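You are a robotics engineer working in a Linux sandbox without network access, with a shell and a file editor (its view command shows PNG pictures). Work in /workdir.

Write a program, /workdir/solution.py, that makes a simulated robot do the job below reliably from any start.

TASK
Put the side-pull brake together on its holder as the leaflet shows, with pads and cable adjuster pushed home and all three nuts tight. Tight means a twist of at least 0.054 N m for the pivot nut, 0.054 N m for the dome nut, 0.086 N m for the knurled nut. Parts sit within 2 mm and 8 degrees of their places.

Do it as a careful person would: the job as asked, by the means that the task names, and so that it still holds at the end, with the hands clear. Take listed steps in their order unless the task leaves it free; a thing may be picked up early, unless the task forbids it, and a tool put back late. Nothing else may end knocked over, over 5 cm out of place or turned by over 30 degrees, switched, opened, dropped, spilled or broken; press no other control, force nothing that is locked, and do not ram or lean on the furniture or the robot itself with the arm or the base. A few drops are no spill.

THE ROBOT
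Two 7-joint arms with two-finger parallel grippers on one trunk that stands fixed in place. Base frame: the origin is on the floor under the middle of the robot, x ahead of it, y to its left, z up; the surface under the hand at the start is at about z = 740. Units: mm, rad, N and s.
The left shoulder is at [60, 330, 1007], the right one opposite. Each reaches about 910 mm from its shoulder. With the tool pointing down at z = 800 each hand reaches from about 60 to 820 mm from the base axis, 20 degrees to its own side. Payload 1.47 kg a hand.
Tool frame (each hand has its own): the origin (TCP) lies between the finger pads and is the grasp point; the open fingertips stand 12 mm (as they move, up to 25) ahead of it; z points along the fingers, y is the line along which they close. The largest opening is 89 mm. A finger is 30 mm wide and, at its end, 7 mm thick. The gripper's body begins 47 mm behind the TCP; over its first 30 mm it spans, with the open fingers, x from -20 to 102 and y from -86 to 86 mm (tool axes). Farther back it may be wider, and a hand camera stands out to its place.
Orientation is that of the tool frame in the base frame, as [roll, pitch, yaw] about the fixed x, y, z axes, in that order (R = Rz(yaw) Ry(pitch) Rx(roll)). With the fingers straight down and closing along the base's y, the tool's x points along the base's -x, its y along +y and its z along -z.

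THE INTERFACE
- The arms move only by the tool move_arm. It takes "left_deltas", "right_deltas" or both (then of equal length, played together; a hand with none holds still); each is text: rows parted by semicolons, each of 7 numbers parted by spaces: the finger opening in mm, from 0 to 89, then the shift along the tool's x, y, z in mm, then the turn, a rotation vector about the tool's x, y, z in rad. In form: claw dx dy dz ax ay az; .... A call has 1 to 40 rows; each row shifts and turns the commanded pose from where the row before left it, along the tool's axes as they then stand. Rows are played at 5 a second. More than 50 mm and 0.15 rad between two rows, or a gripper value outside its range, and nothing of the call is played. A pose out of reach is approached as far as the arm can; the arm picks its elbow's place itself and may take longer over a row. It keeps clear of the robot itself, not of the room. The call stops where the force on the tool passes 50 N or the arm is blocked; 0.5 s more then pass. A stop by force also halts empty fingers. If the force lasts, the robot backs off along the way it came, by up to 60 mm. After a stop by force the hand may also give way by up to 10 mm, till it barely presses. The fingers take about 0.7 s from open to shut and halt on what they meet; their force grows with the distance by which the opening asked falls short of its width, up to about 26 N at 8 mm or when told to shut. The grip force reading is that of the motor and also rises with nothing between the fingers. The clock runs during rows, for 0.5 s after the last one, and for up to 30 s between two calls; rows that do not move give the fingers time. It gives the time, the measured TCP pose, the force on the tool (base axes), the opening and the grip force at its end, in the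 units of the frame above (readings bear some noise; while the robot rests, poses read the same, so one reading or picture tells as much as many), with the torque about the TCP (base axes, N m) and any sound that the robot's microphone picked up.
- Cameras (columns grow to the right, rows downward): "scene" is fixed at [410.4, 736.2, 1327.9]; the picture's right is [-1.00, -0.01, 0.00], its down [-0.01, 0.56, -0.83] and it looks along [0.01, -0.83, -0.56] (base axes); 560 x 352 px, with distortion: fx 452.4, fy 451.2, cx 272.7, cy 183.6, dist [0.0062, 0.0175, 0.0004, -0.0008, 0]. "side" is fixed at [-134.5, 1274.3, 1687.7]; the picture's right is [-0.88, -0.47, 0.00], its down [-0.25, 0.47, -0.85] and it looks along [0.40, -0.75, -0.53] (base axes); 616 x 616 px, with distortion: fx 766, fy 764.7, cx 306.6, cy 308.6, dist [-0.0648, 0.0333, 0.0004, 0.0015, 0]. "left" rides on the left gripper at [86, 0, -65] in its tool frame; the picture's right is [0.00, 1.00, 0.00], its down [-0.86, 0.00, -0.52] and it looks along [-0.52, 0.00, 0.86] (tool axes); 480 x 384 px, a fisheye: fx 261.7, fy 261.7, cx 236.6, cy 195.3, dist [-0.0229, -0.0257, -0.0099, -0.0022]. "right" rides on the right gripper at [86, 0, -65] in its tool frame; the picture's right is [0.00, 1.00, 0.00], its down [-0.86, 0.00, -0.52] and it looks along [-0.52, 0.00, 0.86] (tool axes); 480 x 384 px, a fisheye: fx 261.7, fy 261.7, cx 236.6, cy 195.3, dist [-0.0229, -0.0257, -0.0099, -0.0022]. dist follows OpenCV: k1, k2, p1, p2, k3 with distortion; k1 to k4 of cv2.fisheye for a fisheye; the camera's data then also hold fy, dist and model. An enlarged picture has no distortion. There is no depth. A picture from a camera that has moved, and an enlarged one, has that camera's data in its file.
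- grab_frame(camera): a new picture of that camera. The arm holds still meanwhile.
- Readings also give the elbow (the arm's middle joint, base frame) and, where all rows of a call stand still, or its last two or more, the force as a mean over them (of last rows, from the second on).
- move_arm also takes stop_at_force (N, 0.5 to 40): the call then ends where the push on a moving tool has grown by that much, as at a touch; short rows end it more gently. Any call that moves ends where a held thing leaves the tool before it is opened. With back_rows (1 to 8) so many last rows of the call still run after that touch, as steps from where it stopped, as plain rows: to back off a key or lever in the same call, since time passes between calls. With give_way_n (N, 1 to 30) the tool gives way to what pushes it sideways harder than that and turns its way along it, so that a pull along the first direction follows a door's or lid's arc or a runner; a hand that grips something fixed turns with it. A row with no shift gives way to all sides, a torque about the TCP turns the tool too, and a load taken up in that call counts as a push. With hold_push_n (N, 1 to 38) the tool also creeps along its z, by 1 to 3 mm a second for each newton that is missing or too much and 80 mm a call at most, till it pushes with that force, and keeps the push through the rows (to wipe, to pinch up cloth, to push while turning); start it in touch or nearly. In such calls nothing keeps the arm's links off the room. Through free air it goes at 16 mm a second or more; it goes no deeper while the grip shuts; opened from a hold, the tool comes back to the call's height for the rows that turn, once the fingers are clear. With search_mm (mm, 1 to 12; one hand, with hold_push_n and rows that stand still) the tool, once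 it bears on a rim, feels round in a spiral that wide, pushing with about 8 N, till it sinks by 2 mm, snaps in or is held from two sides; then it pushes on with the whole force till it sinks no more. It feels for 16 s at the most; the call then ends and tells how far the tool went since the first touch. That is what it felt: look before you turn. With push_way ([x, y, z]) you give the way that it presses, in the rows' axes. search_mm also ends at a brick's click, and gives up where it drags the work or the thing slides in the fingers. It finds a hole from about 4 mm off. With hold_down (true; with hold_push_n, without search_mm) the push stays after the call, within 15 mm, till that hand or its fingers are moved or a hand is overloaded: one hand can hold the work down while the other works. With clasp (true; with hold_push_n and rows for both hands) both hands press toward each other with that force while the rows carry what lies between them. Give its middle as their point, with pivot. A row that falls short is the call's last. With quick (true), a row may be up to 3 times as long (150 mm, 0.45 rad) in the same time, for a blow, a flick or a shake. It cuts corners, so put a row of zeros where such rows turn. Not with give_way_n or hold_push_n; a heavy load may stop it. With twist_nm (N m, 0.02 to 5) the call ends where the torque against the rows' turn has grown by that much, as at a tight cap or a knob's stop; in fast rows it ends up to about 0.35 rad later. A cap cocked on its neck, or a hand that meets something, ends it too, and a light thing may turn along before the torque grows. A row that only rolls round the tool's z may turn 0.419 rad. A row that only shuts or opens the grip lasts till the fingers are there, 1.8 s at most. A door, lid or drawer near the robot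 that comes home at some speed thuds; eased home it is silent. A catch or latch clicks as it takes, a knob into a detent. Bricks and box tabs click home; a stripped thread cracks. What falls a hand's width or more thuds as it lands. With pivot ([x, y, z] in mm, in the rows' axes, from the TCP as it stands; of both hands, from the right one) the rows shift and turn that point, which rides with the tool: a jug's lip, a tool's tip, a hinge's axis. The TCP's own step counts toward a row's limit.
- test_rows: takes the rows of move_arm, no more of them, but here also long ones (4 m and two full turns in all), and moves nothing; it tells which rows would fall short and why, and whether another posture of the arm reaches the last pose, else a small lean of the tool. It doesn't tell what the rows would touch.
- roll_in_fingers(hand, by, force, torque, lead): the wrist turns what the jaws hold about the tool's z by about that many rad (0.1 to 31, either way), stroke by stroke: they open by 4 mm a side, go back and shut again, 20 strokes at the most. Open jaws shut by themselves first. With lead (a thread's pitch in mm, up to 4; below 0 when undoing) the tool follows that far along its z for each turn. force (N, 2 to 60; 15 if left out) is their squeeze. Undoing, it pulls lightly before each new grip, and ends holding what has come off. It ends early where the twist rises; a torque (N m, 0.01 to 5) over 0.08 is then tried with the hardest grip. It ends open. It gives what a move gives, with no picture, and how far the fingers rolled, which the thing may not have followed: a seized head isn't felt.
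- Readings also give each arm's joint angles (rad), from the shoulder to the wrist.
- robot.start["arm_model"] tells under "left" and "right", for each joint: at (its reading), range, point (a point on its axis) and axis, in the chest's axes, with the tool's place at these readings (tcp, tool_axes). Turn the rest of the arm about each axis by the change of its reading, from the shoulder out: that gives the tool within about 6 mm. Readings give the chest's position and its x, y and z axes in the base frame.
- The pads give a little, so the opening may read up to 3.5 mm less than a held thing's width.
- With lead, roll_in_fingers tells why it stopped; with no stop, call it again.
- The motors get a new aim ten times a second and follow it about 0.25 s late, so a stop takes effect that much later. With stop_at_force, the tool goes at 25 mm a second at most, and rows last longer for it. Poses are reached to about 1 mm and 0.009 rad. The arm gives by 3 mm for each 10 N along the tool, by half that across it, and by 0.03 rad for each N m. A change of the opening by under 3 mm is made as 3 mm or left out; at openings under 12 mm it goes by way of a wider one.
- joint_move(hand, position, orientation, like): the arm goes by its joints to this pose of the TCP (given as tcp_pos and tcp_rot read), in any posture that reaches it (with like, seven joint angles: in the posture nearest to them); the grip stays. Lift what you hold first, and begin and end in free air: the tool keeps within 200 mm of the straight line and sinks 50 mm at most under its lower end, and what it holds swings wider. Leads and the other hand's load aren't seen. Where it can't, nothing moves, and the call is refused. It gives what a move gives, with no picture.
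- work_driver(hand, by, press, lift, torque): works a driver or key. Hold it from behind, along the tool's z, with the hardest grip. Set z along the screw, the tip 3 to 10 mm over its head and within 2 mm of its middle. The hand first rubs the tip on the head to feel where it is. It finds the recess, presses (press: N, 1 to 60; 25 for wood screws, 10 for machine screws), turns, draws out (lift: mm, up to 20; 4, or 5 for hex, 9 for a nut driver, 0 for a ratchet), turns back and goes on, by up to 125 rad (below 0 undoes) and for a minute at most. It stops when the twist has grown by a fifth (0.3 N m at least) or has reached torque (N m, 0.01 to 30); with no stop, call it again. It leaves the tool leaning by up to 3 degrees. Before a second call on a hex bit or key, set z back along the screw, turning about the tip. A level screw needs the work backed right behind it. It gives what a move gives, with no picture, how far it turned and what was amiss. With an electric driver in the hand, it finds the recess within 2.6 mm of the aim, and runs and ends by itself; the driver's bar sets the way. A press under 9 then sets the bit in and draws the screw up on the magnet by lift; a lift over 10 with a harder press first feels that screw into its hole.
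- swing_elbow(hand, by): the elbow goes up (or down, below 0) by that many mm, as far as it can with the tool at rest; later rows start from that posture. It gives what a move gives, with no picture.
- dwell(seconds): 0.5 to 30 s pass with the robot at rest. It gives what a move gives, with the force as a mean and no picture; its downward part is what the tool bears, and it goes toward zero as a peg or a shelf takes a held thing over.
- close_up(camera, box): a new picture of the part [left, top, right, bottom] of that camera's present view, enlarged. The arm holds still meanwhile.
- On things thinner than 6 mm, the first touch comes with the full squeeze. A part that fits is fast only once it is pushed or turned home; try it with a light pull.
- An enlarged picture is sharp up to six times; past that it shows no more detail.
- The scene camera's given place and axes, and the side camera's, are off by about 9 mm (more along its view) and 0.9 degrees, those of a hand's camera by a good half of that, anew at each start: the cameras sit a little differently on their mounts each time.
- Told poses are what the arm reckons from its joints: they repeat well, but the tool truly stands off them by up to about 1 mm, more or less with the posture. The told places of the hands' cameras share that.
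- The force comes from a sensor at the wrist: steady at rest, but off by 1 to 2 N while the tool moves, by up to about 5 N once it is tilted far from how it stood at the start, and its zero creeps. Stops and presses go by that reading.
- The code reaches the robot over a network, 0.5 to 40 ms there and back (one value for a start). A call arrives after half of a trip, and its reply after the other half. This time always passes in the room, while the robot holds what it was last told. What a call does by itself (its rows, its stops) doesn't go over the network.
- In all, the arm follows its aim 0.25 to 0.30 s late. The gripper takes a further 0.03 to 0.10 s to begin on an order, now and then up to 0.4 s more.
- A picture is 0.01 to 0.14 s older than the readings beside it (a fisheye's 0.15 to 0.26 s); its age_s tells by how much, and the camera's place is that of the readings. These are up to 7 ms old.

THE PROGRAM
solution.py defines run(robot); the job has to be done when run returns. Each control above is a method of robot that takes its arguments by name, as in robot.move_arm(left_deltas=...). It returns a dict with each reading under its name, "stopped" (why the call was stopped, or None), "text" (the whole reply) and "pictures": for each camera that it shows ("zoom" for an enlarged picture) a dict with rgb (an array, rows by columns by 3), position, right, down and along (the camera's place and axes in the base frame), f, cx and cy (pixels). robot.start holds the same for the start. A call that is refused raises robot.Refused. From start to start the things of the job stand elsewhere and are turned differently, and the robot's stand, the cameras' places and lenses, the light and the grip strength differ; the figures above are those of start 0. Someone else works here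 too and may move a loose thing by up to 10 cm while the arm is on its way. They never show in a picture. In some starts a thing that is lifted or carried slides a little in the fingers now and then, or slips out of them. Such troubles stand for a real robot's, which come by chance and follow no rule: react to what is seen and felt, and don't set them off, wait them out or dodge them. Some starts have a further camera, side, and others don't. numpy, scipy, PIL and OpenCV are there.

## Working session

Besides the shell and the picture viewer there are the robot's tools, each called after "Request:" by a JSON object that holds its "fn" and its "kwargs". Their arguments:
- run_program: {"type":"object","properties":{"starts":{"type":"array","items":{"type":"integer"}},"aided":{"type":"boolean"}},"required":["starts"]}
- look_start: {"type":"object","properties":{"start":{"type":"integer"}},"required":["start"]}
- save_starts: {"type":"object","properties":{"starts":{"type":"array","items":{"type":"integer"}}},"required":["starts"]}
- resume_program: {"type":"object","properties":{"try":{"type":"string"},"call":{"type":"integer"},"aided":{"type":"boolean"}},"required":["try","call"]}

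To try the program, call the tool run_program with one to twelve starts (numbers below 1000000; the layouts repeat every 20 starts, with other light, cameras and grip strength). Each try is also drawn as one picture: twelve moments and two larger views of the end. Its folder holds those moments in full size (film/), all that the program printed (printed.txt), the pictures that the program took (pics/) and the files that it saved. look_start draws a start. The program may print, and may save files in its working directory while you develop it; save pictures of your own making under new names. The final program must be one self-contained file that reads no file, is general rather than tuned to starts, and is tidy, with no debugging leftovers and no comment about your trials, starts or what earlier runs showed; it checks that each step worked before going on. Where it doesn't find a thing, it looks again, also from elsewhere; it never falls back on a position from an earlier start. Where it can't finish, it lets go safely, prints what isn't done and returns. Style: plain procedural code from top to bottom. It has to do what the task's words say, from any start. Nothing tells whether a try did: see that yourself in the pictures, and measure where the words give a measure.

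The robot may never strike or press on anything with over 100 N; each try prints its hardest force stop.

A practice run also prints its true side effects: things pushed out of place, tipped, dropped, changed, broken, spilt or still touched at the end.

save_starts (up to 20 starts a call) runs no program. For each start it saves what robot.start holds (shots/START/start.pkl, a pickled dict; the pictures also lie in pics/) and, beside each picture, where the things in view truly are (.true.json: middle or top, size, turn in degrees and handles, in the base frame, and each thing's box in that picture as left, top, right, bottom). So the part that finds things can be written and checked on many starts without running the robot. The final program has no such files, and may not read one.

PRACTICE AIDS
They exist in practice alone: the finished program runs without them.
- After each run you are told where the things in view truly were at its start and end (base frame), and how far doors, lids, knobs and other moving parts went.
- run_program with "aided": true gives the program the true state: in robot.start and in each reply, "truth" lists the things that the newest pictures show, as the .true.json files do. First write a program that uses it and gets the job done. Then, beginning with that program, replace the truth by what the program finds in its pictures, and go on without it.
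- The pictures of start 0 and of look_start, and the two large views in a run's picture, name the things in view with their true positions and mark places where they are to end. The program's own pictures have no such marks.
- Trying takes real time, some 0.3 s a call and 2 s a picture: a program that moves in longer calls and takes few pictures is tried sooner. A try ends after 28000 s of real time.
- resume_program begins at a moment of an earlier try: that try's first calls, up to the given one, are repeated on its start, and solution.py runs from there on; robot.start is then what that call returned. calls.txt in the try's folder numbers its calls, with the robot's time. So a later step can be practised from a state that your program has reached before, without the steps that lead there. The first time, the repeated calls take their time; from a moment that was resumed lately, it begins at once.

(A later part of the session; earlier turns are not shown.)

```bash
cd /workdir; for s in 27 31 32 33 25 30; do echo == $s; grep REAL runs/027_start$s/log.txt | tail -1; done; cut -c1-190 runs/027_start27/log.txt | grep -v "REAL"
```

```text
== 27
1362 REAL 4585 cpu 75
== 31
440 REAL 647 cpu 63
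== 32
1590 REAL 5390 cpu 91
== 33
395 REAL 610 cpu 53
== 25
1291 REAL 4323 cpu 56
== 30
1510 REAL 2017 cpu 71
13 calibrated right 4 [ 1.2 -1.4  8.1  2.1 -2.7  2.6  2.1 -0.2 -7.7 -3.2 -0.3  0.   0. ] 0.64 [586.03 -19.83 750.04]
41 calibrated left 4 [ 0.7 -0.9  6.  -0.6  1.9  0.4  1.8  1.7 -4.9 -1.2 -0.2 -0.   0. ] 0.66 [584.06 -21.63 750.45]
54 leaflet [168.79  13.27  -0.01] 0.77 [0.49, 0.54, 0.66, 0.67, 0.64, 0.55, 0.59, 0.48, 0.52, 0.66, 0.64, 0.66, 0.59, 0.58]
54 blobs brass [(0.94, array([-114.,  -27.])), (0.92, array([-115.,  -28.]))]
60 examined left [-114.  -27.    5.] [('knurled', 0.81)] 27
60   found knurled nut [469.8 -48.3 754.4] 0
60 blobs black [(0.93, array([-200.,  164.])), (0.91, array([-220.,  171.])), (0.89, array([-202.,  165.])), (0.85, array([-223.,  167.]))]
70 examined left [-200.  164.    5.] [('pad', 0.74), ('spacer', 0.27)] 29
70   found red arm's pad [374.2 143.6 746.8] 90
70 blobs black [(0.85, array([-112.,   71.])), (0.82, array([107., 147.])), (0.75, array([107., 143.])), (0.72, array([-112.,   71.]))]
81 examined left [-112.   71.    5.] [('pad', 0.88), ('spacer', 0.42)] 31
81   found silver arm's pad [467.4  49.9 771.4] 0
81 blobs black [(0.82, array([107., 147.])), (0.75, array([107., 143.])), (0.53, array([-187., -174.])), (0.38, array([-186., -229.]))]
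92 examined left [107. 147.   5.] [('spacer', 0.6)] 33
96 examined left [107. 147.   5.] [('spacer', 0.61)] 34
96   found pivot spacer [691.9 123.1 750.4] 90
96 blobs grey [(0.98, array([-188., -166.])), (0.96, array([-189., -169.])), (0.34, array([  62., -273.]))]
115 examined right [-188. -166.    5.] [('silver', 0.68)] 36
115   found silver arm [ 421.6 -193.1  751.7] 30
115 blobs red [(0.82, array([  47., -226.])), (0.74, array([  37., -222.]))]
127 examined right [  47. -226.    5.] [('red', 0.71)] 38
127   found red arm [ 611.3 -267.2  754.2] 7
127 no plan fitting_plans 0 0
134 PLAN turning_plans pivot spacer left 8.8 26 [23.4 -0.   9.7] yaws 3.18 1.61 leans [45.  5.] z 5.6 unreachable 0
140 hover pivot spacer 0.64 [ 1.   0.6 -0. ] 39
147 reached False [-0.17 -0.12  0.27] [-1.5 -0.1 -0.3]
148 closed 17.6 18 26.8 [-1.6  0.2 -0.2]
161 put down True [-0.5  0.   0.3] [-0.7 -0.4  0.6]
173 examined left [ 68. 202.   5.] [('spacer', 0.75)] 41
173   found pivot spacer [651.4 180.5 754.4] 0
173 PLAN fitting_plans pivot spacer left 0.0 26 [ 0.   0.  26.1] yaws 3.14 1.57 leans [0. 0.] z 18.0 unreachable 0
182 hover pivot spacer 0.6 [-0.1 -0.2  0. ] 42
188 reached False [-0.04  0.36 -0.88] [-0.1 -0.2  0.3]
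190 closed 17.6 18 26.7 [-0.5 -0.4  0.3]
197 held pivot spacer [-1.33  0.17 -0.  ] [ 0.  -0.6 -0. ] 0.57 43
197 holder [0.65 0.56 0.17] 0.64 at [0.7 0.6] -0.0 arms []
198 above [-0.04 -0.21 -3.55]
202 slide False 0.85 [-0.1  0.4  2.6]
202 entry [-0.3  -0.61  2.15] [-0.7  0.3  2.7]
204 slide True 36.75 [-0.1  0.   0.4]
206 slide True 36.75 [-0.2 -0.4  0.5]
209 slide True 39.65 [ 0.1 -0.5  0.3]
211 slide True 39.65 [ 0.1 -0.2  0.5]
211 TROUBLE the pivot spacer sticks
222 put down False [ 0.7  0.1 -1.6] [-0.4 -0.7  0.5]
229 holder [-0.38 -0.11  0.01] 0.83 at [0.3 0.4] 0.0 arms []
236 examined left [-109.   39.    5.] [('spacer', 0.67)] 46
236   found pivot spacer [475.4  15.8 754.4] 0
236 PLAN fitting_plans pivot spacer left 0.0 26 [ 0.   0.  26.1] yaws 1.23 1.57 leans [0. 0.] z 18.0 unreachable 0
244 hover pivot spacer 0.72 [0.5 0.2 0. ] 47
251 reached False [-0.35 -0.44 -0.26] [-0.4 -0.7  0.5]
252 closed 17.6 18 26.9 [-0.3 -0.9  0.8]
257 held pivot spacer [0.15 0.01 0.  ] [-0.   1.1  0. ] 0.76 48
257 holder [-0.04  0.22  0.13] 0.63 at [0.2 0.7] 0.0 arms []
258 above [ 0.08 -0.02 -3.03]
262 slide False 0.52 [ 0.4 -0.1 -0.3]
262 entry [ 0.09 -0.12  2.48] [-0.3 -0.9  0.7]
267 slide False 0.42 [ 1.7 -2.1  0.6]
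269 slide False 0.72 [ 0.3 -0.3  0.8]
273 seat pivot spacer 0.67 [-0.29 -0.41 -0.01] [-0.3 -0.1  0. ] 49
273 DONE pivot spacer
273 PLAN fitting_plans return spring left 0.0 27 [ 1.4  0.  24.6] yaws 1.57 1.57 leans [0. 0.] z 26.0 unreachable 0
277 hover return spring 0.7 [-0.1  0.4  0. ] 50
283 reached False [-0.38  0.22 -0.79] [-0.4 -0.6  0.7]
285 closed 18.4 18.8 26.7 [-0.4 -1.2  0.9]
290 held return spring [-1.04 -0.22 -0.  ] [ 0.1 -1.6  0.9] 0.59 51
290 holder [ 0.07 -0.    0.1 ] 0.65 at [0.3 0.7] -0.0 arms []
292 above [ 0.07 -0.22 -3.39]
295 slide False -0.11 [ 0.2 -0.1 -0.2]
295 entry [ 0.09 -0.22  3.11] [-0.3 -1.1  0.7]
299 slide False -0.31 [ 0.   0.  -0.1]
301 slide False 0.29 [-0.2  0.3  0.1]
305 seat return spring 0.73 [ 0.07 -0.41  0.43] [ 1.2  0.1 -0.2] 52
305 DONE return spring
305 PLAN fitting_plans first brass washer left 1.9 25 [ 0.   0.  22.3] yaws 2.62 1.57 leans [0. 0.] z 32.4 unreachable 0
312 hover first brass washer 0.66 [0.1 0.4 0. ] 53
318 reached False [-0.05  0.24 -0.17] [-0.6 -1.   0.8]
320 closed 16.8 16.6 26.2 [-0.8 -0.9  0.7]
326 held first brass washer [-0.25  0.02  0.  ] [-0.   1.3 -0. ] 0.75 54
326 holder [0.07 0.2  0.22] 0.6 at [0.4 0.9] -0.1 arms []
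327 above [-0.29 -0.66 -3.07]
330 slide False 1.28 [-1.   0.6  2.1]
330 entry [ 0.12 -0.56  1.72] [-1.7 -0.2  3. ]
334 slide True 13.35 [ 0.1  0.  -0.1]
336 slide False 0.15 [-0.1 -0.4  0.1]
339 slide False 0.35 [-0.2 -0.1  1. ]
343 seat first brass washer 0.66 [ 0.23 -0.2  -0.36] [-0.  -0.2 -0. ] 55
343 DONE first brass washer
347 PLAN fitting_plans red arm right 7.7 25 [-15.3 -25.1  23.6] yaws -0.82 -2.36 leans [4. 7.] z 34.0 unreachable 0
352 hover red arm 0.74 [-0.2  0.   0.3] 56
359 reached False [-0.08 -0.16 -0.4 ] [-0.1  0.  -0.3]
360 closed 17.2 16.9 27.1 [-0.1 -0.2 -0.2]
367 held red arm [-1.1  -0.64 -1.16] [ 0.5  1.  -1.6] 0.71 57
367 holder [-0.2  -0.59  0.04] 0.76 at [0.2 0.3] -0.0 arms []
368 above [ 0.94  0.19 -3.93]
372 slide False 0.01 [-0.2 -0.1 -0.1]
372 entry [-0.08  0.02  3.  ] [-0.4  0.1 -0.9]
375 slide False 0.31 [-0.1 -0.2 -0.1]
378 slide False -0.19 [-0.2 -0.2  0.1]
382 seat red arm 0.72 [ 0.44 -0.43 -0.57] [-0.3  0.3 -0.4] 58
382 DONE red arm
389 PLAN fitting_plans nylon washer left 1.3 25 [ 0.   0.  22.3] yaws 0.26 1.57 leans [0. 0.] z 42.7 unreachable 0
392 hover nylon washer 0.61 [-0.6  0.7  0. ] 59
399 reached False [ 0.43 -0.19 -0.41] [-0.5 -1.2  1.1]
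400 closed 16.8 16.8 26.7 [-0.4 -1.3  1.3]
406 held nylon washer [-0.85 -0.18 -0.  ] [-0.  -1.2  0. ] 0.44 60
406   wider [-0.48  0.15 -0.95] [-0.2  3.  -0. ] 0.69
406 holder [ 0.51  0.05 -0.11] 0.58 at [0.7 0.3] 0.0 arms [(0.3, array([ 0.1, -0.1]))]
408 above [-0.4  -0.11 -3.46]
411 slide False 0.18 [ 0.   0.1 -0.4]
411 entry [-0.07  0.02  2.83] [-0.5 -1.2  0.5]
414 slide False -0.56 [-1.1  0.4 -0.6]
416 slide False -0.16 [-0.1  0.   0.6]
420 seat nylon washer 0.76 [-0.22 -0.04  0.14] [-0.2 -0.   0. ] 61
420 DONE nylon washer
425 PLAN fitting_plans silver arm right 4.0 26 [-18.5  26.7  23.8] yaws -3.21 -0.59 leans [30.  0.] z 42.0 unreachable 0
432 hover silver arm 0.61 [ 0.3  0.1 -0. ] 62
438 reached False [-0.02 -0.06 -0.02] [-0.7 -0.2 -0.5]
439 closed 17.6 17.5 26.7 [-2.9  0.5  0.2]
448 held silver arm [-0.04  0.96 -0.23] [ 0.3 -0.1 -1.5] 0.58 63
448 holder [-1.41 -0.71 -0.16] 0.7 at [-0.7 -0.4] 0.1 arms [(0.3, array([ 0.1, -0.1]))]
450 above [-0.2   0.37 -3.88]
453 slide False -0.32 [ 0.   0.  -0.3]
453 entry [-0.42 -0.14  3.32] [-0.6  0.  -0.6]
456 slide False 0.08 [ 0.6 -0.2 -0.6]
458 slide False 0.28 [ 0.   0.1 -0.4]
462 seat silver arm 0.68 [-0.09  0.08 -0.68] [-0.3  0.2  0.1] 64
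462 DONE silver arm
468 PLAN fitting_plans second brass washer left 1.3 25 [ 0.   0.  22.3] yaws 2.62 1.57 leans [0. 0.] z 50.7 unreachable 0
472 hover second brass washer 0.66 [ 0.5  0.5 -0. ] 65
479 reached False [ 0.22 -0.14  0.48] [-0.7 -1.4  1.2]
480 closed 16.8 16.6 26.9 [-0.9 -0.9  1. ]
486 held second brass washer [0.19 0.03 0.  ] [0.  1.2 0. ] 0.75 66
486 holder [ 1.31  0.57 -0.02] 0.58 at [0.6 0.2] 0.0 arms [(0.3, array([ 0.1, -0.2])), (-0.5, array([ 0., -0.]))]
488 above [ 0.18 -0.82 -3.61]
491 slide True 2.01 [-0.3  0.4  0.2]
493 slide False 1.71 [-1.6  1.1  3.6]
493 entry [ 0.18 -0.62  1.29] [-2.5  0.   4.7]
495 held second brass washer [1.28 0.1  0.  ] [-0.  1.  0.] 0.74 67
495 holder [ 0.1  -0.15 -0.01] 0.58 at [0.7 0. ] 0.1 arms [(0.8, array([ 0.2, -0.2])), (-0.5, array([ 0. , -0.1]))]
496 above [-0.09 -0.88 -3.49]
500 slide True 3.89 [-0.1 -0.3  0. ]
502 slide True 3.89 [-0.5 -0.2 -0.1]
502 entry [ 0.51 -0.88 -0.91] [-1.4 -1.2  1.2]
503 held second brass washer [-0.84 -0.08 -0.  ] [ 0.  -0.1  0. ] 0.72 68
503 holder [-0.05  0.26  0.15] 0.58 at [0.6 0.3] 0.1 arms [(1.1, array([ 0.3, -0.2])), (-0.5, array([-0. , -0.1]))]
505 above [-0.27  0.14 -3.5 ]
508 slide False 0.41 [ 0.6 -0.1 -0.2]
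508 entry [ 0.25 -0.17  2.58] [-0.3 -1.1  1.1]
510 slide False 0.16 [0.4 0.  0.2]
512 slide False 0.06 [ 0.4 -0.1  0.2]
516 seat second brass washer 0.66 [-0.11 -0.03 -0.09] [-0.2 -0.2 -0. ] 69
516 DONE second brass washer
516 PLAN fitting_plans pivot nut left 0.4 18 [ 0.   0.  25.4] yaws 3.14 3.14 leans [0. 0.] z 50.0 unreachable 0
522 hover pivot nut 0.79 [ 0.4  0.5 -0. ] 70
528 reached False [ 0.52 -0.05 -0.55] [-0.5 -0.8  1.2]
529 closed 10.0 10 26.4 [-0.6 -0.8  1.2]
535 held pivot nut [ 0.37 -0.06  0.  ] [-0.   0.2 -0. ] 0.67 71
535 holder [-0.13 -0.02  0.32] 0.63 at [0.5 0.3] 0.0 arms [(0.8, array([ 0.3, -0.3])), (-0.4, array([-0. , -0.1]))]
536 above [ 0.36  0.1  -3.4 ]
540 slide True -0.0 [ 0.2  0.1 -0.4]
540 entry [ 0.68 -0.1   3.  ] [-0.4 -0.9  1.6]
542 slide True 5.5 [ 0.  -0.2 -0.3]
545 slide True 5.5 [ 0.1 -0.1 -0.1]
545 range 0.1 4.6
550 stroke False 0.0 6.5 [-4.2  1.1  0.7] 0.03 10.0 
551   pull 2 [-3.1  0.4 -2.4] [-0.2  0.5 82.8]
552   pull 3.5 [-2.5 -0.1 -4.9] [-0.2  0.5 82.8]
553 ENGAGED pivot nut True
562 stroke False 3.0 5.9 [-2.6  1.8 -0.6] 0.03 10.0 
568 TROUBLE stopped in row 7 (left hand): the held thing left the tool; the commanded pose is now the measured one
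576 holder [ 0.26  0.05 -0.06] 0.71 at [0.8 0.3] 0.0 arms [(1.2, array([ 0.4, -0.3])), (-0.1, array([ 0. , -0.2]))]
577 seat pivot nut 0.75 [-0.19 -0.12  4.84] [ 0.1 -0.2 41.6] 73
581 PLAN fitting_plans pivot nut right 0.9 18 [ 0.   0.  25.4] yaws -1.37 -1.57 leans [0. 0.] z 50.0 unreachable 0
593 reached False [ 0.17  0.5  -0.68] [-0.4 -0.2 -0.3]
594 closed 10.0 10 26.9 [-3.2 -1.2  0.4]
596 slide True 3.87 [ 2.4  1.  -0.6]
598 slide True 3.87 [ 2.6  0.9 -0.6]
600 slide True 3.87 [ 2.6  0.9 -0.5]
602 slide True 3.87 [ 2.7  1.  -0.6]
602 range -4.6 -0.1
608 stroke False 0.0 4.9 [-0.6 -0.9 -0.4] 0.02 10.0 
609   pull 2 [ 0.6 -0.5 -3.9] [ 0.5 -0.3 80.4]
610 ENGAGED pivot nut True
618 stroke False 3.2 4.2 [-1.5  0.6  0.7] 0.01 10.0 
625 stroke False 7.4 3.5 [-0.8  0.2 -0.5] 0.01 10.0 
633 stroke False 11.6 2.8 [-0.5  0.1 -0.3] 0.01 10.0 
640 stroke False 15.8 2.2 [-0.3 -0.1  0.1] 0.01 10.0 
648 stroke False 20.0 1.5 [-0.3  1.7 -0.8] 0.01 10.0 
656 stroke False 24.2 0.8 [-2.1  0.8 -0.4] 0.0 10.0 
663 stroke True 28.4 0.6 [ 2.4  0.2 -0.6] -0.07 10.0 ['stopped in row 6 (right hand): the torque grew by the amount asked; the commanded pose is now the measured one']
664   fine 0.08 10.0 
665   fine 0.09 10.0 
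666   fine 0.1 10.0 
667   fine 0.11 10.0 
668   fine 0.1 10.0 
668   fine 0.17 10.4 
668 TIGHT pivot nut 0.16 turns 4.63 0.6
672 seat pivot nut 0.59 [ 0.45  0.13 -0.31] [-0.1  0.  -0.3] 75
672 DONE pivot nut
677 PLAN fitting_plans dome nut left 0.5 18 [ 0.   0.  25.4] yaws 1.05 3.14 leans [0. 0.] z 55.0 unreachable 0
680 hover dome nut 0.47 [0.5 0.5 0. ] 76
686 reached False [ 0.25 -0.42 -0.45] [-0.3 -1.   1.6]
688 closed 10.0 10 26.3 [-0.2 -0.8  1.7]
695 held dome nut [-0.11  0.05 -0.  ] [ 0.  -0.1  0. ] 0.56 77
695 holder [1.1  0.72 0.19] 0.63 at [1.9 1. ] 0.0 arms [(0.8, array([ 0.4, -0.4])), (-0.3, array([ 0. , -0.2]))]
697 above [ 0.04 -0.23 -3.55]
700 slide True 2.45 [0.7 0.3 0.2]
702 slide True 2.45 [ 0.3 -0.2  0.5]
702 entry [ 0.14 -0.33  0.55] [-0.2 -0.8  1.6]
702 range 0.1 4.6
708 stroke False 0.0 4.0 [-1.3  1.5  1.2] 0.03 10.0 
708   pull 2 [-0.7  1.8 -3.5] [ 1.7  1.3 84.9]
709 ENGAGED dome nut True
718 stroke False 3.0 3.4 [2.9 0.7 0.5] 0.01 10.0 
725 stroke False 7.2 2.7 [-0.2 -0.3  0.7] 0.03 10.0 
732 stroke False 11.4 1.9 [2.1 0.1 0.7] 0.02 10.0 
738 stroke True 15.6 1.5 [0.3 0.7 0.2] 0.04 10.0 ['stopped in row 8 (left hand): the torque grew by the amount asked; the commanded pose is now the measured one']
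739   fine 0.02 10.0 
740   fine 0.04 10.0 
741   fine 0.03 10.0 
742   fine 0.02 10.0 
743   fine 0.03 10.0 
750 stroke False 17.7 1.0 [2.9 0.2 0.5] 0.04 10.0 
759 stroke True 21.9 1.3 [ 1.3 -0.9  1.3] 0.01 10.0 ['stopped in row 24 (left hand): the torque grew by the amount asked; the commanded pose is now the measured one']
760   fine 0.09 10.0 
761   fine 0.09 10.0 
762   fine 0.1 10.0 
763   fine 0.1 10.0 
764   fine 0.1 10.0 
765   fine 0.16 10.4 
766   fine 0.18 10.4 
766 TIGHT dome nut 0.14 turns 4.02 1.3
770 seat dome nut 0.7 [ 0.18 -0.3   0.14] [-0.  -0.  -0.3] 78
770 DONE dome nut
770 no plan fitting_plans 0 0
770 PLAN turning_plans red arm's pad left 15.3 17 [ -0.  -24.9  32. ] yaws 2.75 2.67 leans [30. 60.] z 0.0 unreachable 0
778 hover red arm's pad 0.75 [ 1.5 -0.  -0. ] 79
784 reached False [ 0.15 -0.4  -0.36] [ 0.6 -0.9  2.1]
786 closed 12.4 13 27.0 [ 0.5 -1.4  2.3]
788 TROUBLE a move was refused: row 8 steps farther than a row can; nothing moved
795 put down True [-0.9 -0.8 15.5] [-0.4 -2.7  2.9]
804 holder [ 0.19 -0.15  0.02] 0.72 at [2.1 0.9] 0.0 arms [(1.1, array([ 0.4, -0.4])), (-0.1, array([ 0. , -0.2]))]
812 examined left [-118.   25.    5.] [('pad', 0.85)] 82
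812   found red arm's pad [466.4   3.2 756.2] 88
812 no plan fitting_plans 0 0
812 PLAN turning_plans red arm's pad left 15.0 17 [ 0.  21.6 44.4] yaws 2.81 0.24 leans [62. 30.] z 0.0 unreachable 0
820 hover red arm's pad 0.85 [ 0.7  0.4 -0. ] 83
826 reached False [ 0.26  0.16 -0.2 ] [-1.1  0.2  1. ]
827 closed 12.8 13 27.3 [-0.8  0.   1.8]
841 put down True [-0.  -0.4  0.3] [-0.9 -0.6  1.2]
852 examined left [-130.   23.    5.] [('pad', 0.81)] 85
852   found red arm's pad [454.7   1.4 771.4] 0
852 PLAN fitting_plans red arm's pad left 1.6 21 [ 0.   0.  58.6] yaws 0.25 3.16 leans [0. 0.] z 20.0 unreachable 0
858 hover red arm's pad 0.95 [ 0.   0.6 -0. ] 86
864 reached False [ 0.32 -0.3  -0.48] [ 0.3 -1.   1.5]
865 closed 12.4 13 26.9 [ 0.3 -0.9  1.2]
874 held red arm's pad [0.25 0.42 0.  ] [-0.1 -0.1  0. ] 0.66 87
874 holder [ 0.14 -0.09 -0.2 ] 0.58 at [2.2 0.8] -0.1 arms [(1.2, array([ 0.5, -0.4])), (-0.1, array([ 0.1, -0.2]))]
875 above [ 0.55 -0.24 -3.93]
879 slide False -0.27 [-0.5 -0.3  0.3]
879 entry [0.04 0.16 3.27] [ 0.  -1.2  1.4]
883 slide False 0.33 [-0.2  0.1  0. ]
885 slide False 0.23 [ 0.4  0.1 -0.1]
893 top [ 0.4 -0.2 -0.6]
894   press [-0.8  0.4  4.9] [-48.6 -18.1  84.8] 
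895   press [-2.   1.  10.1] [-48.9 -18.3  84.8] 
896   press [-4.6  3.3 15.2] [-48.7 -18.4  84.5] 
897   press [-5.9  4.8 20.9] [-48.8 -18.5  84.3] 
898   press [-7.6  5.8 26.5] [-48.4 -18.5  83.8] 
899   press [-6.2  5.5 28.8] [-48.4 -18.6  83.7] 
900   press [-5.6  4.1 29.3] [-48.4 -18.6  83.6] 
901   press [-6.1  4.5 30.7] [-48.4 -18.7  83.6] 
913   pull 2 [-0.2  0.   0.1] [-49.2 -17.6  81.2]
914   pull 3.5 [0.  0.3 0.1] [-49.  -17.8  82.2]
915   pull 5 [-0.3 -0.1 -0.2] [-49.1 -17.5  84.3]
916 FAST red arm's pad False 12.4
916   press [-0.8  0.5  3.5] [-49.3 -17.1  79.2] 
917   press [-1.5  1.1  5.3] [-49.2 -17.2  79.2] 
923 seat red arm's pad 0.85 [-0.18  0.15 -0.78] [-0.2  0.  -0.2] 88
923 DONE red arm's pad
923 PLAN fitting_plans silver arm's pad left 2.2 21 [ 0.   0.  58.6] yaws 0.94 -0.01 leans [0. 0.] z 20.0 unreachable 0
929 hover silver arm's pad 0.95 [ 1.   0.2 -0. ] 89
936 reached False [-0.1  -0.01  0.22] [-0.1 -0.8  1.2]
937 closed 12.4 13 26.6 [ 0.1 -0.8  1.4]
943 held silver arm's pad [-0.   -0.04  0.  ] [ 0.   0.1 -0.6] 0.74 90
943 holder [ 0.27 -0.43 -0.34] 0.6 at [2.5 0.4] 0.0 arms [(0.9, array([ 0.3, -0.4])), (0.1, array([ 0. , -0.2]))]
945 above [ 0.12  0.67 -3.66]
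948 slide False 0.66 [0.  0.4 0.3]
948 entry [0.13 0.57 2.34] [ 0.1 -0.9  1.3]
952 slide False -0.14 [0.1 0.4 0.1]
955 slide False 0.76 [0.2 0.4 0.2]
963 top [-0.1  0.1 -0.1]
964   press [0.1 0.  3.2] [-49.7  17.1  85.1] 
965   press [-1.9  1.6  9.5] [-49.4  16.6  84.7] 
966   press [-4.3  3.3 14.6] [-49.3  16.5  84.5] 
967   press [-4.6  4.2 20.1] [-49.5  16.3  84.2] 
968   press [-6.7  5.6 26.5] [-49.5  16.2  83.9] 
969   press [-7.1  5.6 29.2] [-49.5  16.1  83.8] 
970   press [-6.9  5.4 29.1] [-49.4  16.   83.8] 
971   press [-5.2  4.3 29.4] [-49.4  16.1  83.7] 
972   press [-4.9  4.2 30.6] [-49.6  16.5  83.6] 
984   pull 2 [ 0.1  0.  -0.2] [-49.7  17.2  80.5]
984   pull 3.5 [-0.1  0.2 -0.2] [-49.8  17.3  81. ]
985   pull 5 [ 0.1  0.4 -0.2] [-49.8  17.2  83.2]
986 FAST silver arm's pad False 12.4
987   press [-0.9  0.9  3.3] [-49.7  17.   78.4] 
988   press [-1.6  1.3  5. ] [-49.5  16.9  78.4] 
994 seat silver arm's pad 0.84 [-0.44 -0.34  0.45] [-0.3 -0.  -0.1] 91
994 DONE silver arm's pad
994 PLAN fitting_plans cable adjuster left 6.3 21 [17.2  0.  22.1] yaws 3.14 3.14 leans [0. 0.] z 44.8 unreachable 0
1002 hover cable adjuster 0.78 [1.5 0.3 0. ] 92
1008 reached False [ 0.05 -0.06 -0.09] [ 0.3 -1.   1. ]
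1009 closed 12.8 13 26.7 [ 0.6 -0.8  1.2]
1015 held cable adjuster [0.45 0.02 0.  ] [-0.  -0.9  0.2] 0.69 93
1015 holder [-0.2  -0.04  0.11] 0.78 at [2.3 0.3] 0.1 arms [(1.1, array([ 0.3, -0.4])), (0.5, array([ 0. , -0.2]))]
1017 above [ 4.07 -0.85  0.22]
1020 slide False 0.66 [-0.1  0.4  0.1]
1020 entry [-2.34 -0.02  0.02] [ 0.5 -1.   0.8]
1023 slide False -0.03 [-0.5 -0.3  0. ]
1026 slide False 0.36 [-0.1  0.4  0.3]
1026   press [ 2.2 -0.3  0.9] [53.9 57.8 67.8] 
1027   press [ 3.8 -0.5  1. ] [53.7 58.  68.2] 
1028   press [ 5.5 -0.4  1.3] [53.1 58.1 68.7] 
1029   press [ 5.  -0.2  1.4] [53.  58.1 68.8] 
1030   press [ 7.  -0.3  1.2] [52.7 58.  69.7] 
1031   press [ 7.5 -0.4  1.2] [52.5 58.1 69.8] 
1032   press [ 7.3 -0.3  1.5] [52.5 58.1 69.8] 
1033   press [ 7.6 -0.3  1.5] [52.3 58.1 69.8] 
1034   press [ 7.3 -0.3  1.5] [52.3 58.1 69.8] 
1035   press [8.1 0.1 1.1] [52.  58.4 69.9] 
1042 seat cable adjuster 0.66 [-0.41  0.47 -0.04] [0.  2.4 0.1] 94
1047 holder [-0.37 -0.16  0.01] 0.72 at [1.9 0.2] 0.3 arms [(1.1, array([ 0.4, -0.4])), (0.8, array([-0.1, -0.1]))]
1053 SQUEEZE reach False [-0.   0.3 -0.2]
1060 SQUEEZE 24.8 26.9 [ 0.7 -1.6  1.3] 
1065 holder [ 0.52 -0.02  0.07] 0.73 at [2.4 0.2] 0.3 arms [(1.1, array([ 0.4, -0.4])), (0.5, array([-0.2, -0.1]))]
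1074   pull 2 [-0.4  0.1 -0.3] [56.3 57.1 66.5]
1075   pull 3.5 [-0.2 -0.2  0. ] [58.5 57.1 66.7]
1076   pull 5 [-0.1 -0.2 -0.4] [59.7 57.5 67.1]
1077 FAST cable adjuster False 12.8
1078   press [0.8 0.6 0. ] [54.6 57.4 66.8] 
1079   press [ 2.4 -0.3  0.4] [54.4 57.8 67.6] 
1080   press [ 2.3 -0.2  0.5] [54.4 57.9 67.5] 
1081   press [3.4 0.3 0.7] [54.3 57.8 67.3] 
1082   press [ 3.9 -0.3  0.5] [53.7 57.9 68.7] 
1082   press [ 4.  -0.3  0.8] [53.7 57.9 68.7] 
1084   press [ 3.9 -0.3  0.5] [53.7 57.9 68.6] 
1084   press [3.9 0.  0.4] [53.6 57.9 68.6] 
1085   press [3.7 0.1 0.5] [53.6 57.9 68.6] 
1086   press [3.9 0.2 0. ] [53.5 57.9 69. ] 
1087   press [ 5.7 -0.4  0.1] [53.1 58.3 68.9] 
1095 seat cable adjuster 0.71 [-0.57  0.08 -0.01] [ 0.   2.5 -0.2] 98
1095 DONE cable adjuster
1095 PLAN fitting_plans cable washer left 2.1 23 [ 0.   0.  22.3] yaws 3.14 2.9 leans [0. 0.] z 42.5 unreachable 0
1101 hover cable washer 0.57 [0.7 0.5 0. ] 99
1108 reached False [-0.12  0.12 -0.66] [ 0.2 -1.1  1.2]
1109 closed 14.8 14.8 26.6 [-0.1 -1.   1.1]
1114 held cable washer [-0.25  0.01 -0.  ] [-0. -1. -0.] 0.69 100
1114 holder [-0.55  0.13 -0.02] 0.63 at [1.9 0.3] 0.3 arms [(0.7, array([ 0.5, -0.4])), (0.5, array([-0.2, -0.1]))]
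1116 above [ 1.12 -0.34 -3.53]
1119 slide True 1.55 [-0.2 -0.1  0.3]
1121 slide False -0.35 [ 0.1 -0.4  0.1]
1121 entry [ 0.3  -0.27  3.35] [ 0.  -1.4  1.3]
1123 slide False 0.14 [ 0.4 -0.1 -0.1]
1125 slide False 0.54 [0.2 0.  0.1]
1129 seat cable washer 0.68 [-0.03 -0.3  -0.37] [-0.1 -0.2  0. ] 101
1129 DONE cable washer
1129 PLAN fitting_plans knurled nut left 1.4 24 [ 0.   0.  26.8] yaws 0.26 2.9 leans [0. 0.] z 42.0 unreachable 0
1137 hover knurled nut 0.88 [1.7 0.3 0. ] 102
1144 reached False [-0.48 -0.35 -0.37] [ 0.1 -1.2  1.2]
1145 closed 15.9 16 27.1 [ 0.  -1.1  1.4]
1153 held knurled nut [-0.59 -0.02 -0.  ] [ 0.  -0.3  0. ] 0.86 103
1153 holder [-0.07 -0.13 -0.02] 0.62 at [1.8 0.2] 0.3 arms [(-0.0, array([ 0.6, -0.5])), (0.4, array([-0.2, -0. ]))]
1155 above [-0.16 -0.33 -3.91]
1158 slide False -0.09 [-0.2  0.6 -0.4]
1158 entry [ 0.22 -0.34  3.09] [-0.3 -0.9  0.5]
1161 slide True 4.11 [0.  0.5 0.6]
1163 slide True 4.11 [-0.4  0.4  0.5]
1163 range 0.1 4.6
1168 stroke False 0.0 5.3 [0.  0.8 0.4] 0.01 15.9 
1169   pull 2 [-0.4  0.2 -0.6] [-2.8 56.6 75.2]
1170   pull 3.5 [-0.5  0.  -2.2] [-1.5 56.1 76.9]
1171   pull 5 [-0.2 -1.1 -4.1] [-1.6 56.  78.4]
1172 ENGAGED knurled nut True
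1179 stroke False 2.8 4.6 [0.2 0.6 1.2] 0.01 15.6 
1186 stroke True 7.3 3.8 [-0.6  0.5  0.9] 0.01 15.9 ['stopped in row 10 (left hand): the torque grew by the amount asked; the commanded pose is now the measured one']
1187   fine 0.04 15.9 
1188   fine 0.04 15.9 
1189   fine 0.02 15.9 
1190   fine 0.04 15.9 
1191   fine 0.02 15.9 
1197 stroke False 10.2 3.4 [-0.5  1.9  1.4] 0.01 15.9 
1205 stroke False 14.7 2.6 [0.1 0.7 1.9] 0.01 15.9 
1211 stroke True 19.2 2.1 [0.  0.4 1.2] 0.01 15.9 ['stopped in row 5 (left hand): the torque grew by the amount asked; the commanded pose is now the measured one']
1212   fine 0.04 15.9 
1213   fine 0.03 15.9 
1214   fine 0.03 15.9 
1215   fine 0.03 15.9 
1216   fine 0.03 15.9 
1222 stroke False 20.1 1.7 [0.2 0.7 1.1] 0.04 15.6 
1227 stroke False 24.6 1.6 [0.  0.6 1. ] 0.04 15.6 
1231 stroke True 25.7 1.4 [-0.6  0.3  1.4] 0.0 15.9 ['stopped in row 4 (left hand): the torque grew by the amount asked; the commanded pose is now the measured one']
1232   fine 0.03 15.9 
1233   fine 0.03 15.9 
1234   fine 0.03 15.9 
1234   fine 0.02 15.9 
1235   fine 0.01 15.9 
1239 stroke False 26.5 1.2 [ 0.5 -2.4  0.7] 0.03 15.6 
1243 stroke False 27.6 1.1 [0.1 0.4 1.2] 0.02 15.9 
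1248 stroke False 28.6 0.9 [0.1 0.5 0.6] 0.03 15.9 
1253 stroke False 29.7 0.7 [0.3 0.4 1.1] 0.03 15.9 
1258 stroke False 30.8 0.5 [ 0.  -0.5  0.7] 0.04 15.6 
1264 stroke True 31.9 0.4 [ 0.2 -0.3  0.6] 0.03 15.9 ['stopped in row 9 (left hand): the torque grew by the amount asked; the commanded pose is now the measured one']
1265   fine 0.02 15.9 
1266   fine 0.03 15.9 
1266   fine 0.02 15.9 
1272 stroke False 33.1 0.1 [ 0.1 -2.5  0.6] 0.04 15.9 
1277 stroke False 34.2 0.0 [ 0.5 -2.   0.6] 0.04 15.9 
1281 stroke True 35.2 0.2 [-0.3  0.9  0.7] 0.01 15.9 ['stopped in row 5 (left hand): the torque grew by the amount asked; the commanded pose is now the measured one']
1282   fine 0.03 15.9 
1283   fine 0.03 15.9 
1284   fine 0.04 15.9 
1285   fine 0.02 15.9 
1286   fine 0.04 15.9 
1290 stroke False 35.8 -0.2 [-0.3 -2.   0.7] 0.02 15.9 
1295 stroke True 36.9 -0.2 [-0.7 -0.4  0.7] -0.01 15.9 ['stopped in row 7 (left hand): the torque grew by the amount asked; the commanded pose is now the measured one']
1296   fine 0.07 15.9 
1297   fine 0.1 15.9 
1298   fine 0.07 15.9 
1299   fine 0.05 15.9 
1300   fine 0.07 15.9 
1301   fine 0.06 15.9 
1302   fine 0.11 15.6 
1302   fine 0.07 15.6 
1303   fine 0.08 15.6 
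1304   fine 0.1 15.9 
1305   fine 0.1 15.9 
1310 stroke True 38.1 0.2 [-2.   1.2  2. ] -0.05 15.6 ['stopped in row 6 (left hand): the torque grew by the amount asked; the commanded pose is now the measured one']
1311   fine 0.12 15.9 
1312   fine 0.1 15.9 
1313   fine 0.12 15.9 
1314   fine 0.12 15.9 
1315   fine 0.1 15.9 
1316   fine 0.09 15.9 
1317   fine 0.1 15.6 
1318   fine 0.12 15.6 
1318   fine 0.12 15.6 
1319   fine 0.14 15.9 
1320   fine 0.13 15.9 
1321   fine 0.12 15.9 
1322   fine 0.11 15.9 
1323   fine 0.09 15.9 
1328 stroke False 39.2 -0.1 [0.1 0.3 0.6] 0.1 15.9 
1333 stroke False 40.2 -0.3 [-0.2  0.4  1. ] 0.09 15.9 
1336 stroke True 41.3 -0.3 [-2.   0.1  1.3] -0.05 15.6 ['stopped in row 3 (left hand): the torque grew by the amount asked; the commanded pose is now the measured one']
1337   fine 0.14 15.6 
1338   fine 0.17 15.6 
1339   fine 0.15 15.9 
1340   fine 0.11 15.9 
1341   fine 0.07 15.9 
1342   fine 0.1 15.9 
1343   fine 0.1 15.9 
1344   fine 0.08 15.9 
1345   fine 0.1 15.6 
1346   fine 0.1 15.6 
1347   fine 0.11 15.9 
1348   fine 0.07 15.9 
1349   fine 0.12 15.9 
1350   fine 0.09 15.9 
1350 TIGHT knurled nut 0.15 turns 6.68 -0.3
1354 seat knurled nut 0.83 [ 0.21  0.14 -0.04] [-0.  -0.1 -2.4] 104
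1354 DONE knurled nut
1358 holder [-0.56  0.21  0.03] 0.7 at [1.2 0.4] 0.2 arms [(-0.9, array([ 0.5, -0.5])), (-0.7, array([-0.1, -0.1]))]
1358 brake [0.34 0.53]
```

View /workdir/runs/027_start27/film.png

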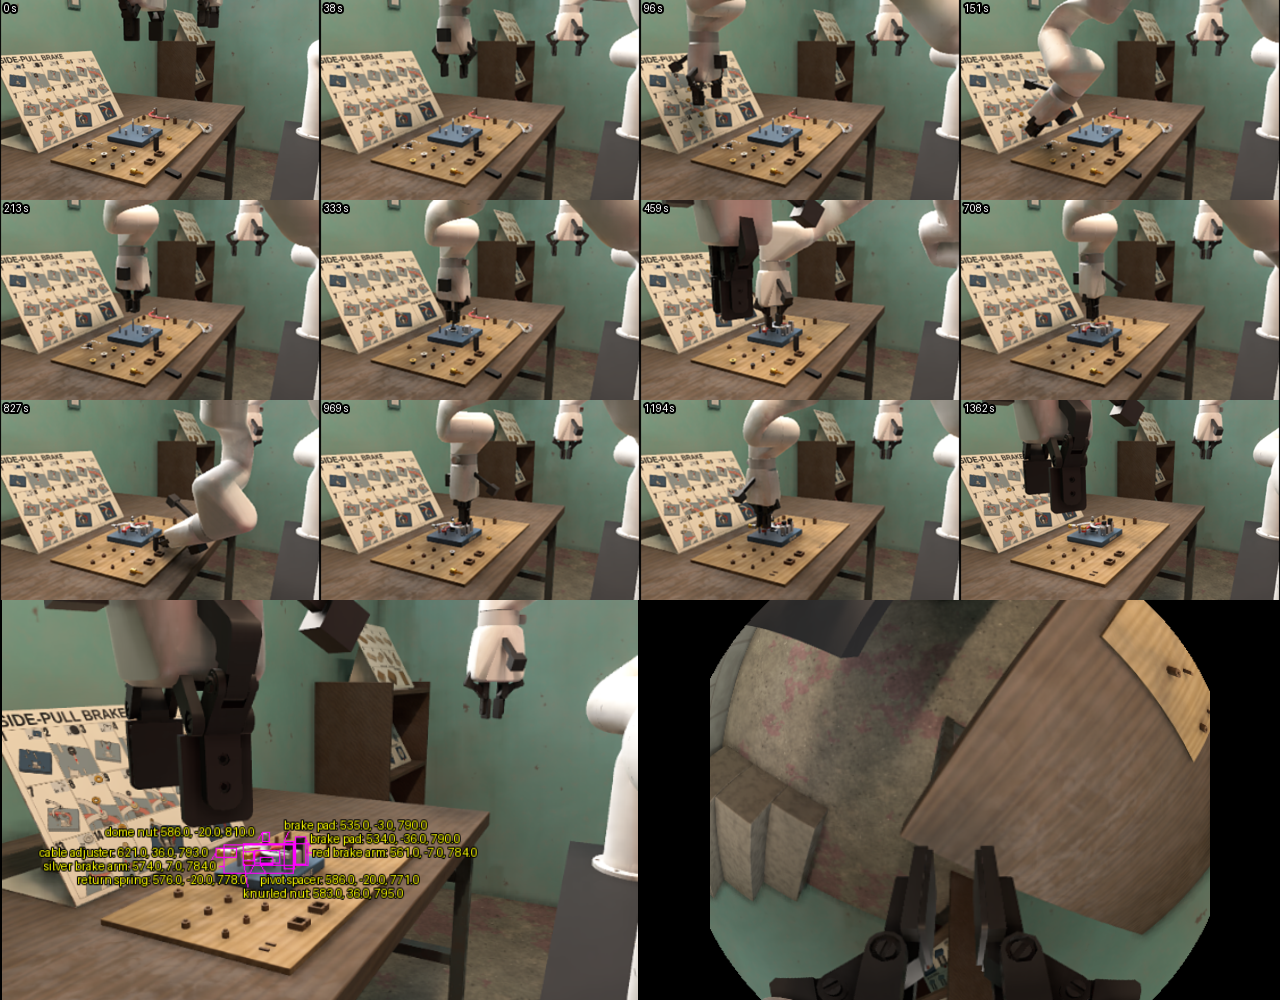

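```bash
cd /workdir && ls runs/002_start0/pics runs/003_start0/pics runs/011_start0/pics 2>/dev/null | head -60; python3 -c "
import json
t=json.load(open('shots/10/pics/000_scene.true.json')); print(t.keys()); print([x for x in t['things'] if 'pad' in x['name'] or 'holder' in x['name'] or 'adjuster' in x['name']]); print({k:v for k,v in t.items() if k!='things'})"; ls pics | head -50
```

```text
runs/002_start0/pics:
000_left.json
000_left.png
000_right.json
000_right.png
000_scene.json
000_scene.png
000_side.json
000_side.png
003_left.json
003_left.png
004_zoom.json
004_zoom.png
005_zoom.json
005_zoom.png

runs/003_start0/pics:
000_left.json
000_left.png
000_right.json
000_right.png
000_scene.json
000_scene.png
000_side.json
000_side.png
003_left.json
003_left.png
004_zoom.json
004_zoom.png
005_zoom.json
005_zoom.png
006_zoom.json
006_zoom.png
007_zoom.json
007_zoom.png
008_zoom.json
008_zoom.png
009_zoom.json
009_zoom.png
010_zoom.json
010_zoom.png
011_zoom.json
011_zoom.png
012_zoom.json
012_zoom.png
015_left.json
015_left.png
016_zoom.json
016_zoom.png
018_left.json
018_left.png
019_zoom.json
019_zoom.png

runs/011_start0/pics:
000_left.json
000_left.png
000_right.json
000_right.png
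000_scene.json
dict_keys(['time_s', 'things'])
[{'name': 'brake pad', 'centre': [446.0, -52.0, 770.0], 'size': [13.0, 12.0, 42.0], 'yaw': 81.0, 'tilt': 0, 'foot_top_z': [749.0, 791.0], 'box': [202, 250, 213, 267]}, {'name': 'brake pad', 'centre': [503.0, -12.0, 770.0], 'size': [13.0, 12.0, 42.0], 'yaw': 176.0, 'tilt': 0, 'foot_top_z': [749.0, 791.0], 'box': [221, 277, 229, 296]}, {'name': 'cable adjuster', 'centre': [292.0, 245.0, 755.0], 'size': [13.0, 13.0, 31.0], 'yaw': -90.0, 'tilt': 90, 'foot_top_z': [749.0, 762.0], 'box': [356, 203, 363, 217]}, {'name': 'brake holder', 'centre': [421.0, 36.0, 779.0], 'size': [136.0, 122.0, 60.0], 'yaw': -90.0, 'tilt': 0, 'foot_top_z': [749.0, 809.0], 'box': [216, 224, 292, 286]}]
{'time_s': 0.0}
a.png
b.png
leaf.png
```

```bash
cd /workdir && for s in 31 33; do echo == $s; cut -c1-170 runs/027_start$s/log.txt | grep -v "REAL\|slide\|above\|entry" | awk '/DONE first brass/{f=1} /found|leaflet|TROUBLE/{if(!f)print} f'; done; echo == 30; cut -c1-200 runs/027_start30/log.txt | head -40
```

```text
== 31
53 leaflet [167.65 -13.3    0.1 ] 0.81 [0.5, 0.56, 0.65, 0.69, 0.68, 0.59, 0.6, 0.52, 0.55, 0.68, 0.66, 0.68, 0.59, 0.59]
60   found knurled nut [368.5 -33.7 753. ] 0
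69   found red arm's pad [360.4 118.3 770. ] 0
80   found silver arm's pad [282.5 160.6 745.3] 90
91   found pivot spacer [517.7 236.6 749. ] 90
108   found silver arm [ 365.  -260.3  750.9] 14
121   found red arm [ 541.  -171.   760.6] 17
163   found pivot spacer [516.6 193.4 753. ] 0
274 DONE first brass washer
274 no plan fitting_plans 0 0
280 PLAN turning_plans red arm right 1.6 25 [ -8.6 -18.6  26.1] yaws -1.85 -2.87 leans [10. 15.] z 16.0 unreachable 0
283 hover red arm 0.74 [-1.1  0.1  0.1] 50
290 reached False [-0.32  0.39 -2.05] [-0.9  0.2 -0.1]
290 TROUBLE the fingers could not get round the red arm
295 holder [ 0.54 -0.55  0.03] 0.78 at [ 0.4 -0.2] 0.0 arms []
304 examined right [  57. -151.    5.] [('red', 0.76), ('red', 0.65)] 53
304   found red arm [ 541.4 -171.3  760.4] 17
304 no plan fitting_plans 0 0
304 PLAN turning_plans red arm right 4.1 25 [ -8.6 -18.6  26.1] yaws -1.84 -2.86 leans [10. 15.] z 16.0 unreachable 0
314 hover red arm 0.75 [-0.2  0.3  0.2] 54
321 reached False [-0.21  0.83 -2.36] [-0.6 -0.2  0.4]
321 TROUBLE the fingers could not get round the red arm
326 holder [ 0.07 -0.22 -0.11] 0.78 at [ 0.5 -0.5] -0.0 arms []
335 examined right [  57. -151.    5.] [('red', 0.75), ('red', 0.48)] 57
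335   found red arm [ 541.4 -171.2  760.3] 17
335 no plan fitting_plans 0 0
335 PLAN turning_plans red arm right 4.5 25 [ -7.6 -15.5  28. ] yaws -1.53 -2.51 leans [25. 30.] z 16.0 unreachable 0
346 hover red arm 0.7 [-0.2 -0.1  0.4] 58
353 reached False [ 0.2   0.23 -0.09] [-0.3  0.  -0.4]
354 closed 13.3 17.3 27.5 [ 0.7 -0.4  1.1]
354 TROUBLE the red arm is not in the fingers
362 holder [ 0.07 -0.16 -0.11] 0.78 at [ 0.5 -0.6] -0.0 arms []
371 examined right [  57. -151.    5.] [('red', 0.76), ('red', 0.75)] 61
371   found red arm [ 538.2 -173.8  759.8] 16
371 no plan fitting_plans 0 0
371 PLAN turning_plans red arm right 8.6 25 [ -7.6 -15.5  28. ] yaws -4.61 -0.36 leans [25. 30.] z 16.0 unreachable 0
384 hover red arm 0.7 [-0.4  0.9  0.7] 62
390 reached False [ 0.13  0.18 -0.63] [ 0.   0.  -0.2]
392 closed 13.3 17.3 27.8 [ 2.  -1.  -0.1]
392 TROUBLE the red arm is not in the fingers
403 holder [-0.27  0.07 -0.24] 0.78 at [ 0.3 -0.5] -0.0 arms []
412 examined right [  54. -154.    5.] [('red', 0.77), ('red', 0.53)] 65
412   found red arm [ 536.3 -174.7  760.2] 16
412 no plan fitting_plans 0 0
412 PLAN turning_plans red arm right 10.1 25 [ -7.6 -15.5  28. ] yaws -1.49 -2.48 leans [25. 30.] z 16.0 unreachable 0
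421 hover red arm 0.7 [-0.1  0.6  0.2] 66
427 reached False [-0.21 -0.11  0.12] [-0.6 -0.1 -0.6]
428 closed 13.3 17.3 27.8 [ 3.  -0.8 -0.4]
428 TROUBLE the red arm is not in the fingers
436 holder [ 0.06  0.51 -0.12] 0.79 at [ 0.3 -0. ] -0.1 arms []
== 33
62 leaflet [162.21  -6.49   0.01] 0.75 [0.43, 0.49, 0.59, 0.59, 0.58, 0.51, 0.52, 0.43, 0.51, 0.59, 0.59, 0.58, 0.51, 0.51]
72   found knurled nut [559.5  65.7 753.9] 0
83   found red arm's pad [279.7 208.6 761.9] 0
97   found silver arm's pad [433.8 126.7 770.9] 0
118   found pivot spacer [672.8 273.2 744.9] 0
141   found silver arm [449.  -99.  756.4] 23
155   found red arm [ 529.1 -208.2  760.1] 15
290 DONE first brass washer
294 PLAN fitting_plans red arm right 19.7 17 [-3.5 28.8 23.3] yaws 0.56 -1.51 leans [ 3. 12.] z 34.0 unreachable 0
300 hover red arm 0.68 [ 0.1 -0.2 -0.2] 49
306 reached False [-0.14  0.03 -0.81] [-0.1 -0.9  2. ]
307 closed 5.5 13.1 26.1 [-3.2  0.  14.2]
307 TROUBLE the red arm is not in the fingers
318 holder [ 0.08 -0.54  0.16] 0.78 at [ 0.2 -0.2] -0.0 arms []
328 examined right [  45. -238.    5.] [('red', 0.3), ('red', 0.74)] 52
328   found red arm [ 514.  -175.7  770.2] 154
328 no plan fitting_plans 0 0
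328 no plan turning_plans 0 0
328 TROUBLE the red arm cannot be gripped as it lies
336 holder [ 0.18  0.02 -0.05] 0.79 at [ 0.4 -0.2] 0.1 arms []
346 examined right [  30. -206.    5.] [('red', 0.32), ('red', 0.77)] 55
346   found red arm [ 514.1 -175.7  770.3] 154
346 no plan fitting_plans 0 0
346 no plan turning_plans 0 0
346 TROUBLE the red arm cannot be gripped as it lies
355 holder [-0.17  0.29 -0.  ] 0.78 at [0.2 0.1] -0.1 arms []
365 examined right [  30. -206.    5.] [('red', 0.31), ('red', 0.74)] 58
365   found red arm [ 514.3 -175.8  769.6] 154
365 no plan fitting_plans 0 0
365 no plan turning_plans 0 0
365 TROUBLE the red arm cannot be gripped as it lies
373 holder [ 0.06 -0.28  0.02] 0.78 at [ 0.3 -0.2] -0.1 arms []
383 examined right [  30. -206.    5.] [('red', 0.32), ('red', 0.76)] 61
383   found red arm [ 514.1 -175.8  769.9] 154
383 no plan fitting_plans 0 0
383 no plan turning_plans 0 0
383 TROUBLE the red arm cannot be gripped as it lies
392 holder [-0.2   0.07  0.15] 0.78 at [ 0.1 -0.1] -0.0 arms []
== 30
10 TROUBLE the holder was not found
18 TROUBLE the holder was not found
30 calibrated right 4 [-1.9  1.3 -0.3  5.7 -4.8  0.4 -0.7 -4.4 -0.6 -3.6 -0.  -0.2 -0. ] 0.68 [435.05  30.09 750.08]
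59 calibrated left 4 [ 2.8 -1.2 -1.5 12.4  0.4  1.7 -6.5  3.1 -0.6 -2.6  0.7 -0.2 -0.1] 0.64 [433.88  29.81 749.26]
71 leaflet [134.66  -6.12   0.05] 0.72 [0.46, 0.5, 0.61, 0.59, 0.61, 0.54, 0.53, 0.46, 0.51, 0.59, 0.58, 0.58, 0.53, 0.53]
71 blobs brass [(0.94, array([86., 32.])), (0.94, array([86., 32.]))]
79 examined left [86. 32.  5.] [('knurled', 0.89)] 36
79   found knurled nut [519.6  62.2 753.3] 0
79 blobs black [(0.95, array([ 72., -51.])), (0.9, array([ 72., -38.])), (0.88, array([ 72., -51.])), (0.86, array([110., 240.]))]
91 examined left [ 72. -51.   5.] [('pad', 0.85), ('spacer', 0.43)] 38
91   found red arm's pad [501.7 -12.  770.3] 0
91 blobs black [(0.86, array([110., 240.])), (0.83, array([ 26., -94.])), (0.81, array([ 12., -81.])), (0.8, array([ 24., -82.]))]
106 examined left [110. 240.   5.] [('pad', 0.21), ('spacer', 0.5)] 40
111 examined left [110. 240.   5.] [('pad', 0.17), ('spacer', 0.3)] 41
111 blobs black [(0.83, array([ 26., -94.])), (0.81, array([ 12., -81.])), (0.8, array([ 24., -82.])), (0.76, array([-243., -219.]))]
128 examined right [ 26. -94.   5.] [('pad', 0.87), ('spacer', 0.38)] 43
128   found silver arm's pad [446.4 -51.7 771.1] 0
128 blobs black [(0.76, array([-243., -219.])), (0.55, array([-243.,  -96.])), (0.49, array([-243.,   19.])), (0.46, array([ 179., -224.]))]
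142 examined right [-243. -219.    5.] [('spacer', 0.0)] 45
142 blobs black [(0.55, array([-243.,  -96.])), (0.49, array([-243.,   19.])), (0.46, array([ 179., -224.])), (0.4, array([-187., -234.]))]
153 examined right [-243.  -96.    5.] [('spacer', 0.18)] 47
153 blobs grey [(0.9, array([-136., -226.])), (0.88, array([-138., -232.])), (0.26, array([   8., -145.]))]
164 examined right [-136. -226.    5.] [('silver', 0.72)] 49
164   found silver arm [ 279.7 -191.5  751.9] 14
164 blobs red [(0.81, array([  13., -193.])), (0.78, array([  29., -199.]))]
177 examined right [  13. -193.    5.] [('red', 0.74)] 51
177   found red arm [ 481.2 -145.1  759.9] 16
177 REAL 252 cpu 23
193 blobs black [(0.79, array([-243.,  -95.])), (0.71, array([-243., -217.])), (0.48, array([ 177., -224.])), (0.42, array([ 206., -224.]))]
202 examined right [-243.  -95.    5.] [('spacer', 0.2)] 57
202 blobs black [(0.71, array([-243., -217.])), (0.48, array([ 177., -224.])), (0.42, array([ 206., -224.])), (0.37, array([-172., -252.]))]
212 examined right [-243. -217.    5.] [('spacer', 0.0)] 59
212 blobs black [(0.48, array([ 177., -224.])), (0.42, array([ 206., -224.])), (0.37, array([-172., -252.])), (0.32, array([ 128., -163.]))]
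218 blobs black [(0.42, array([ 206., -224.])), (0.37, array([-172., -252.])), (0.32, array([ 128., -163.])), (0.32, array([ 127., -147.]))]
221 blobs black [(0.37, array([-172., -252.])), (0.32, array([ 128., -163.])), (0.32, array([ 127., -147.])), (0.32, array([-74.,  55.]))]
230 examined right [-172. -252.    5.] [('spacer', 0.17)] 63
243 blobs black [(0.85, array([110., 240.])), (0.72, array([111., 236.])), (0.67, array([-242.,   21.])), (0.35, array([-1., 76.]))]
251 examined left [110. 240.   5.] [('spacer', 0.41)] 69
256 examined left [110. 240.   5.] [('spacer', 0.28)] 70
256 blobs black [(0.67, array([-242.,   21.])), (0.35, array([-1., 76.])), (0.31, array([-74.,  62.])), (0.29, array([115., 139.]))]
```

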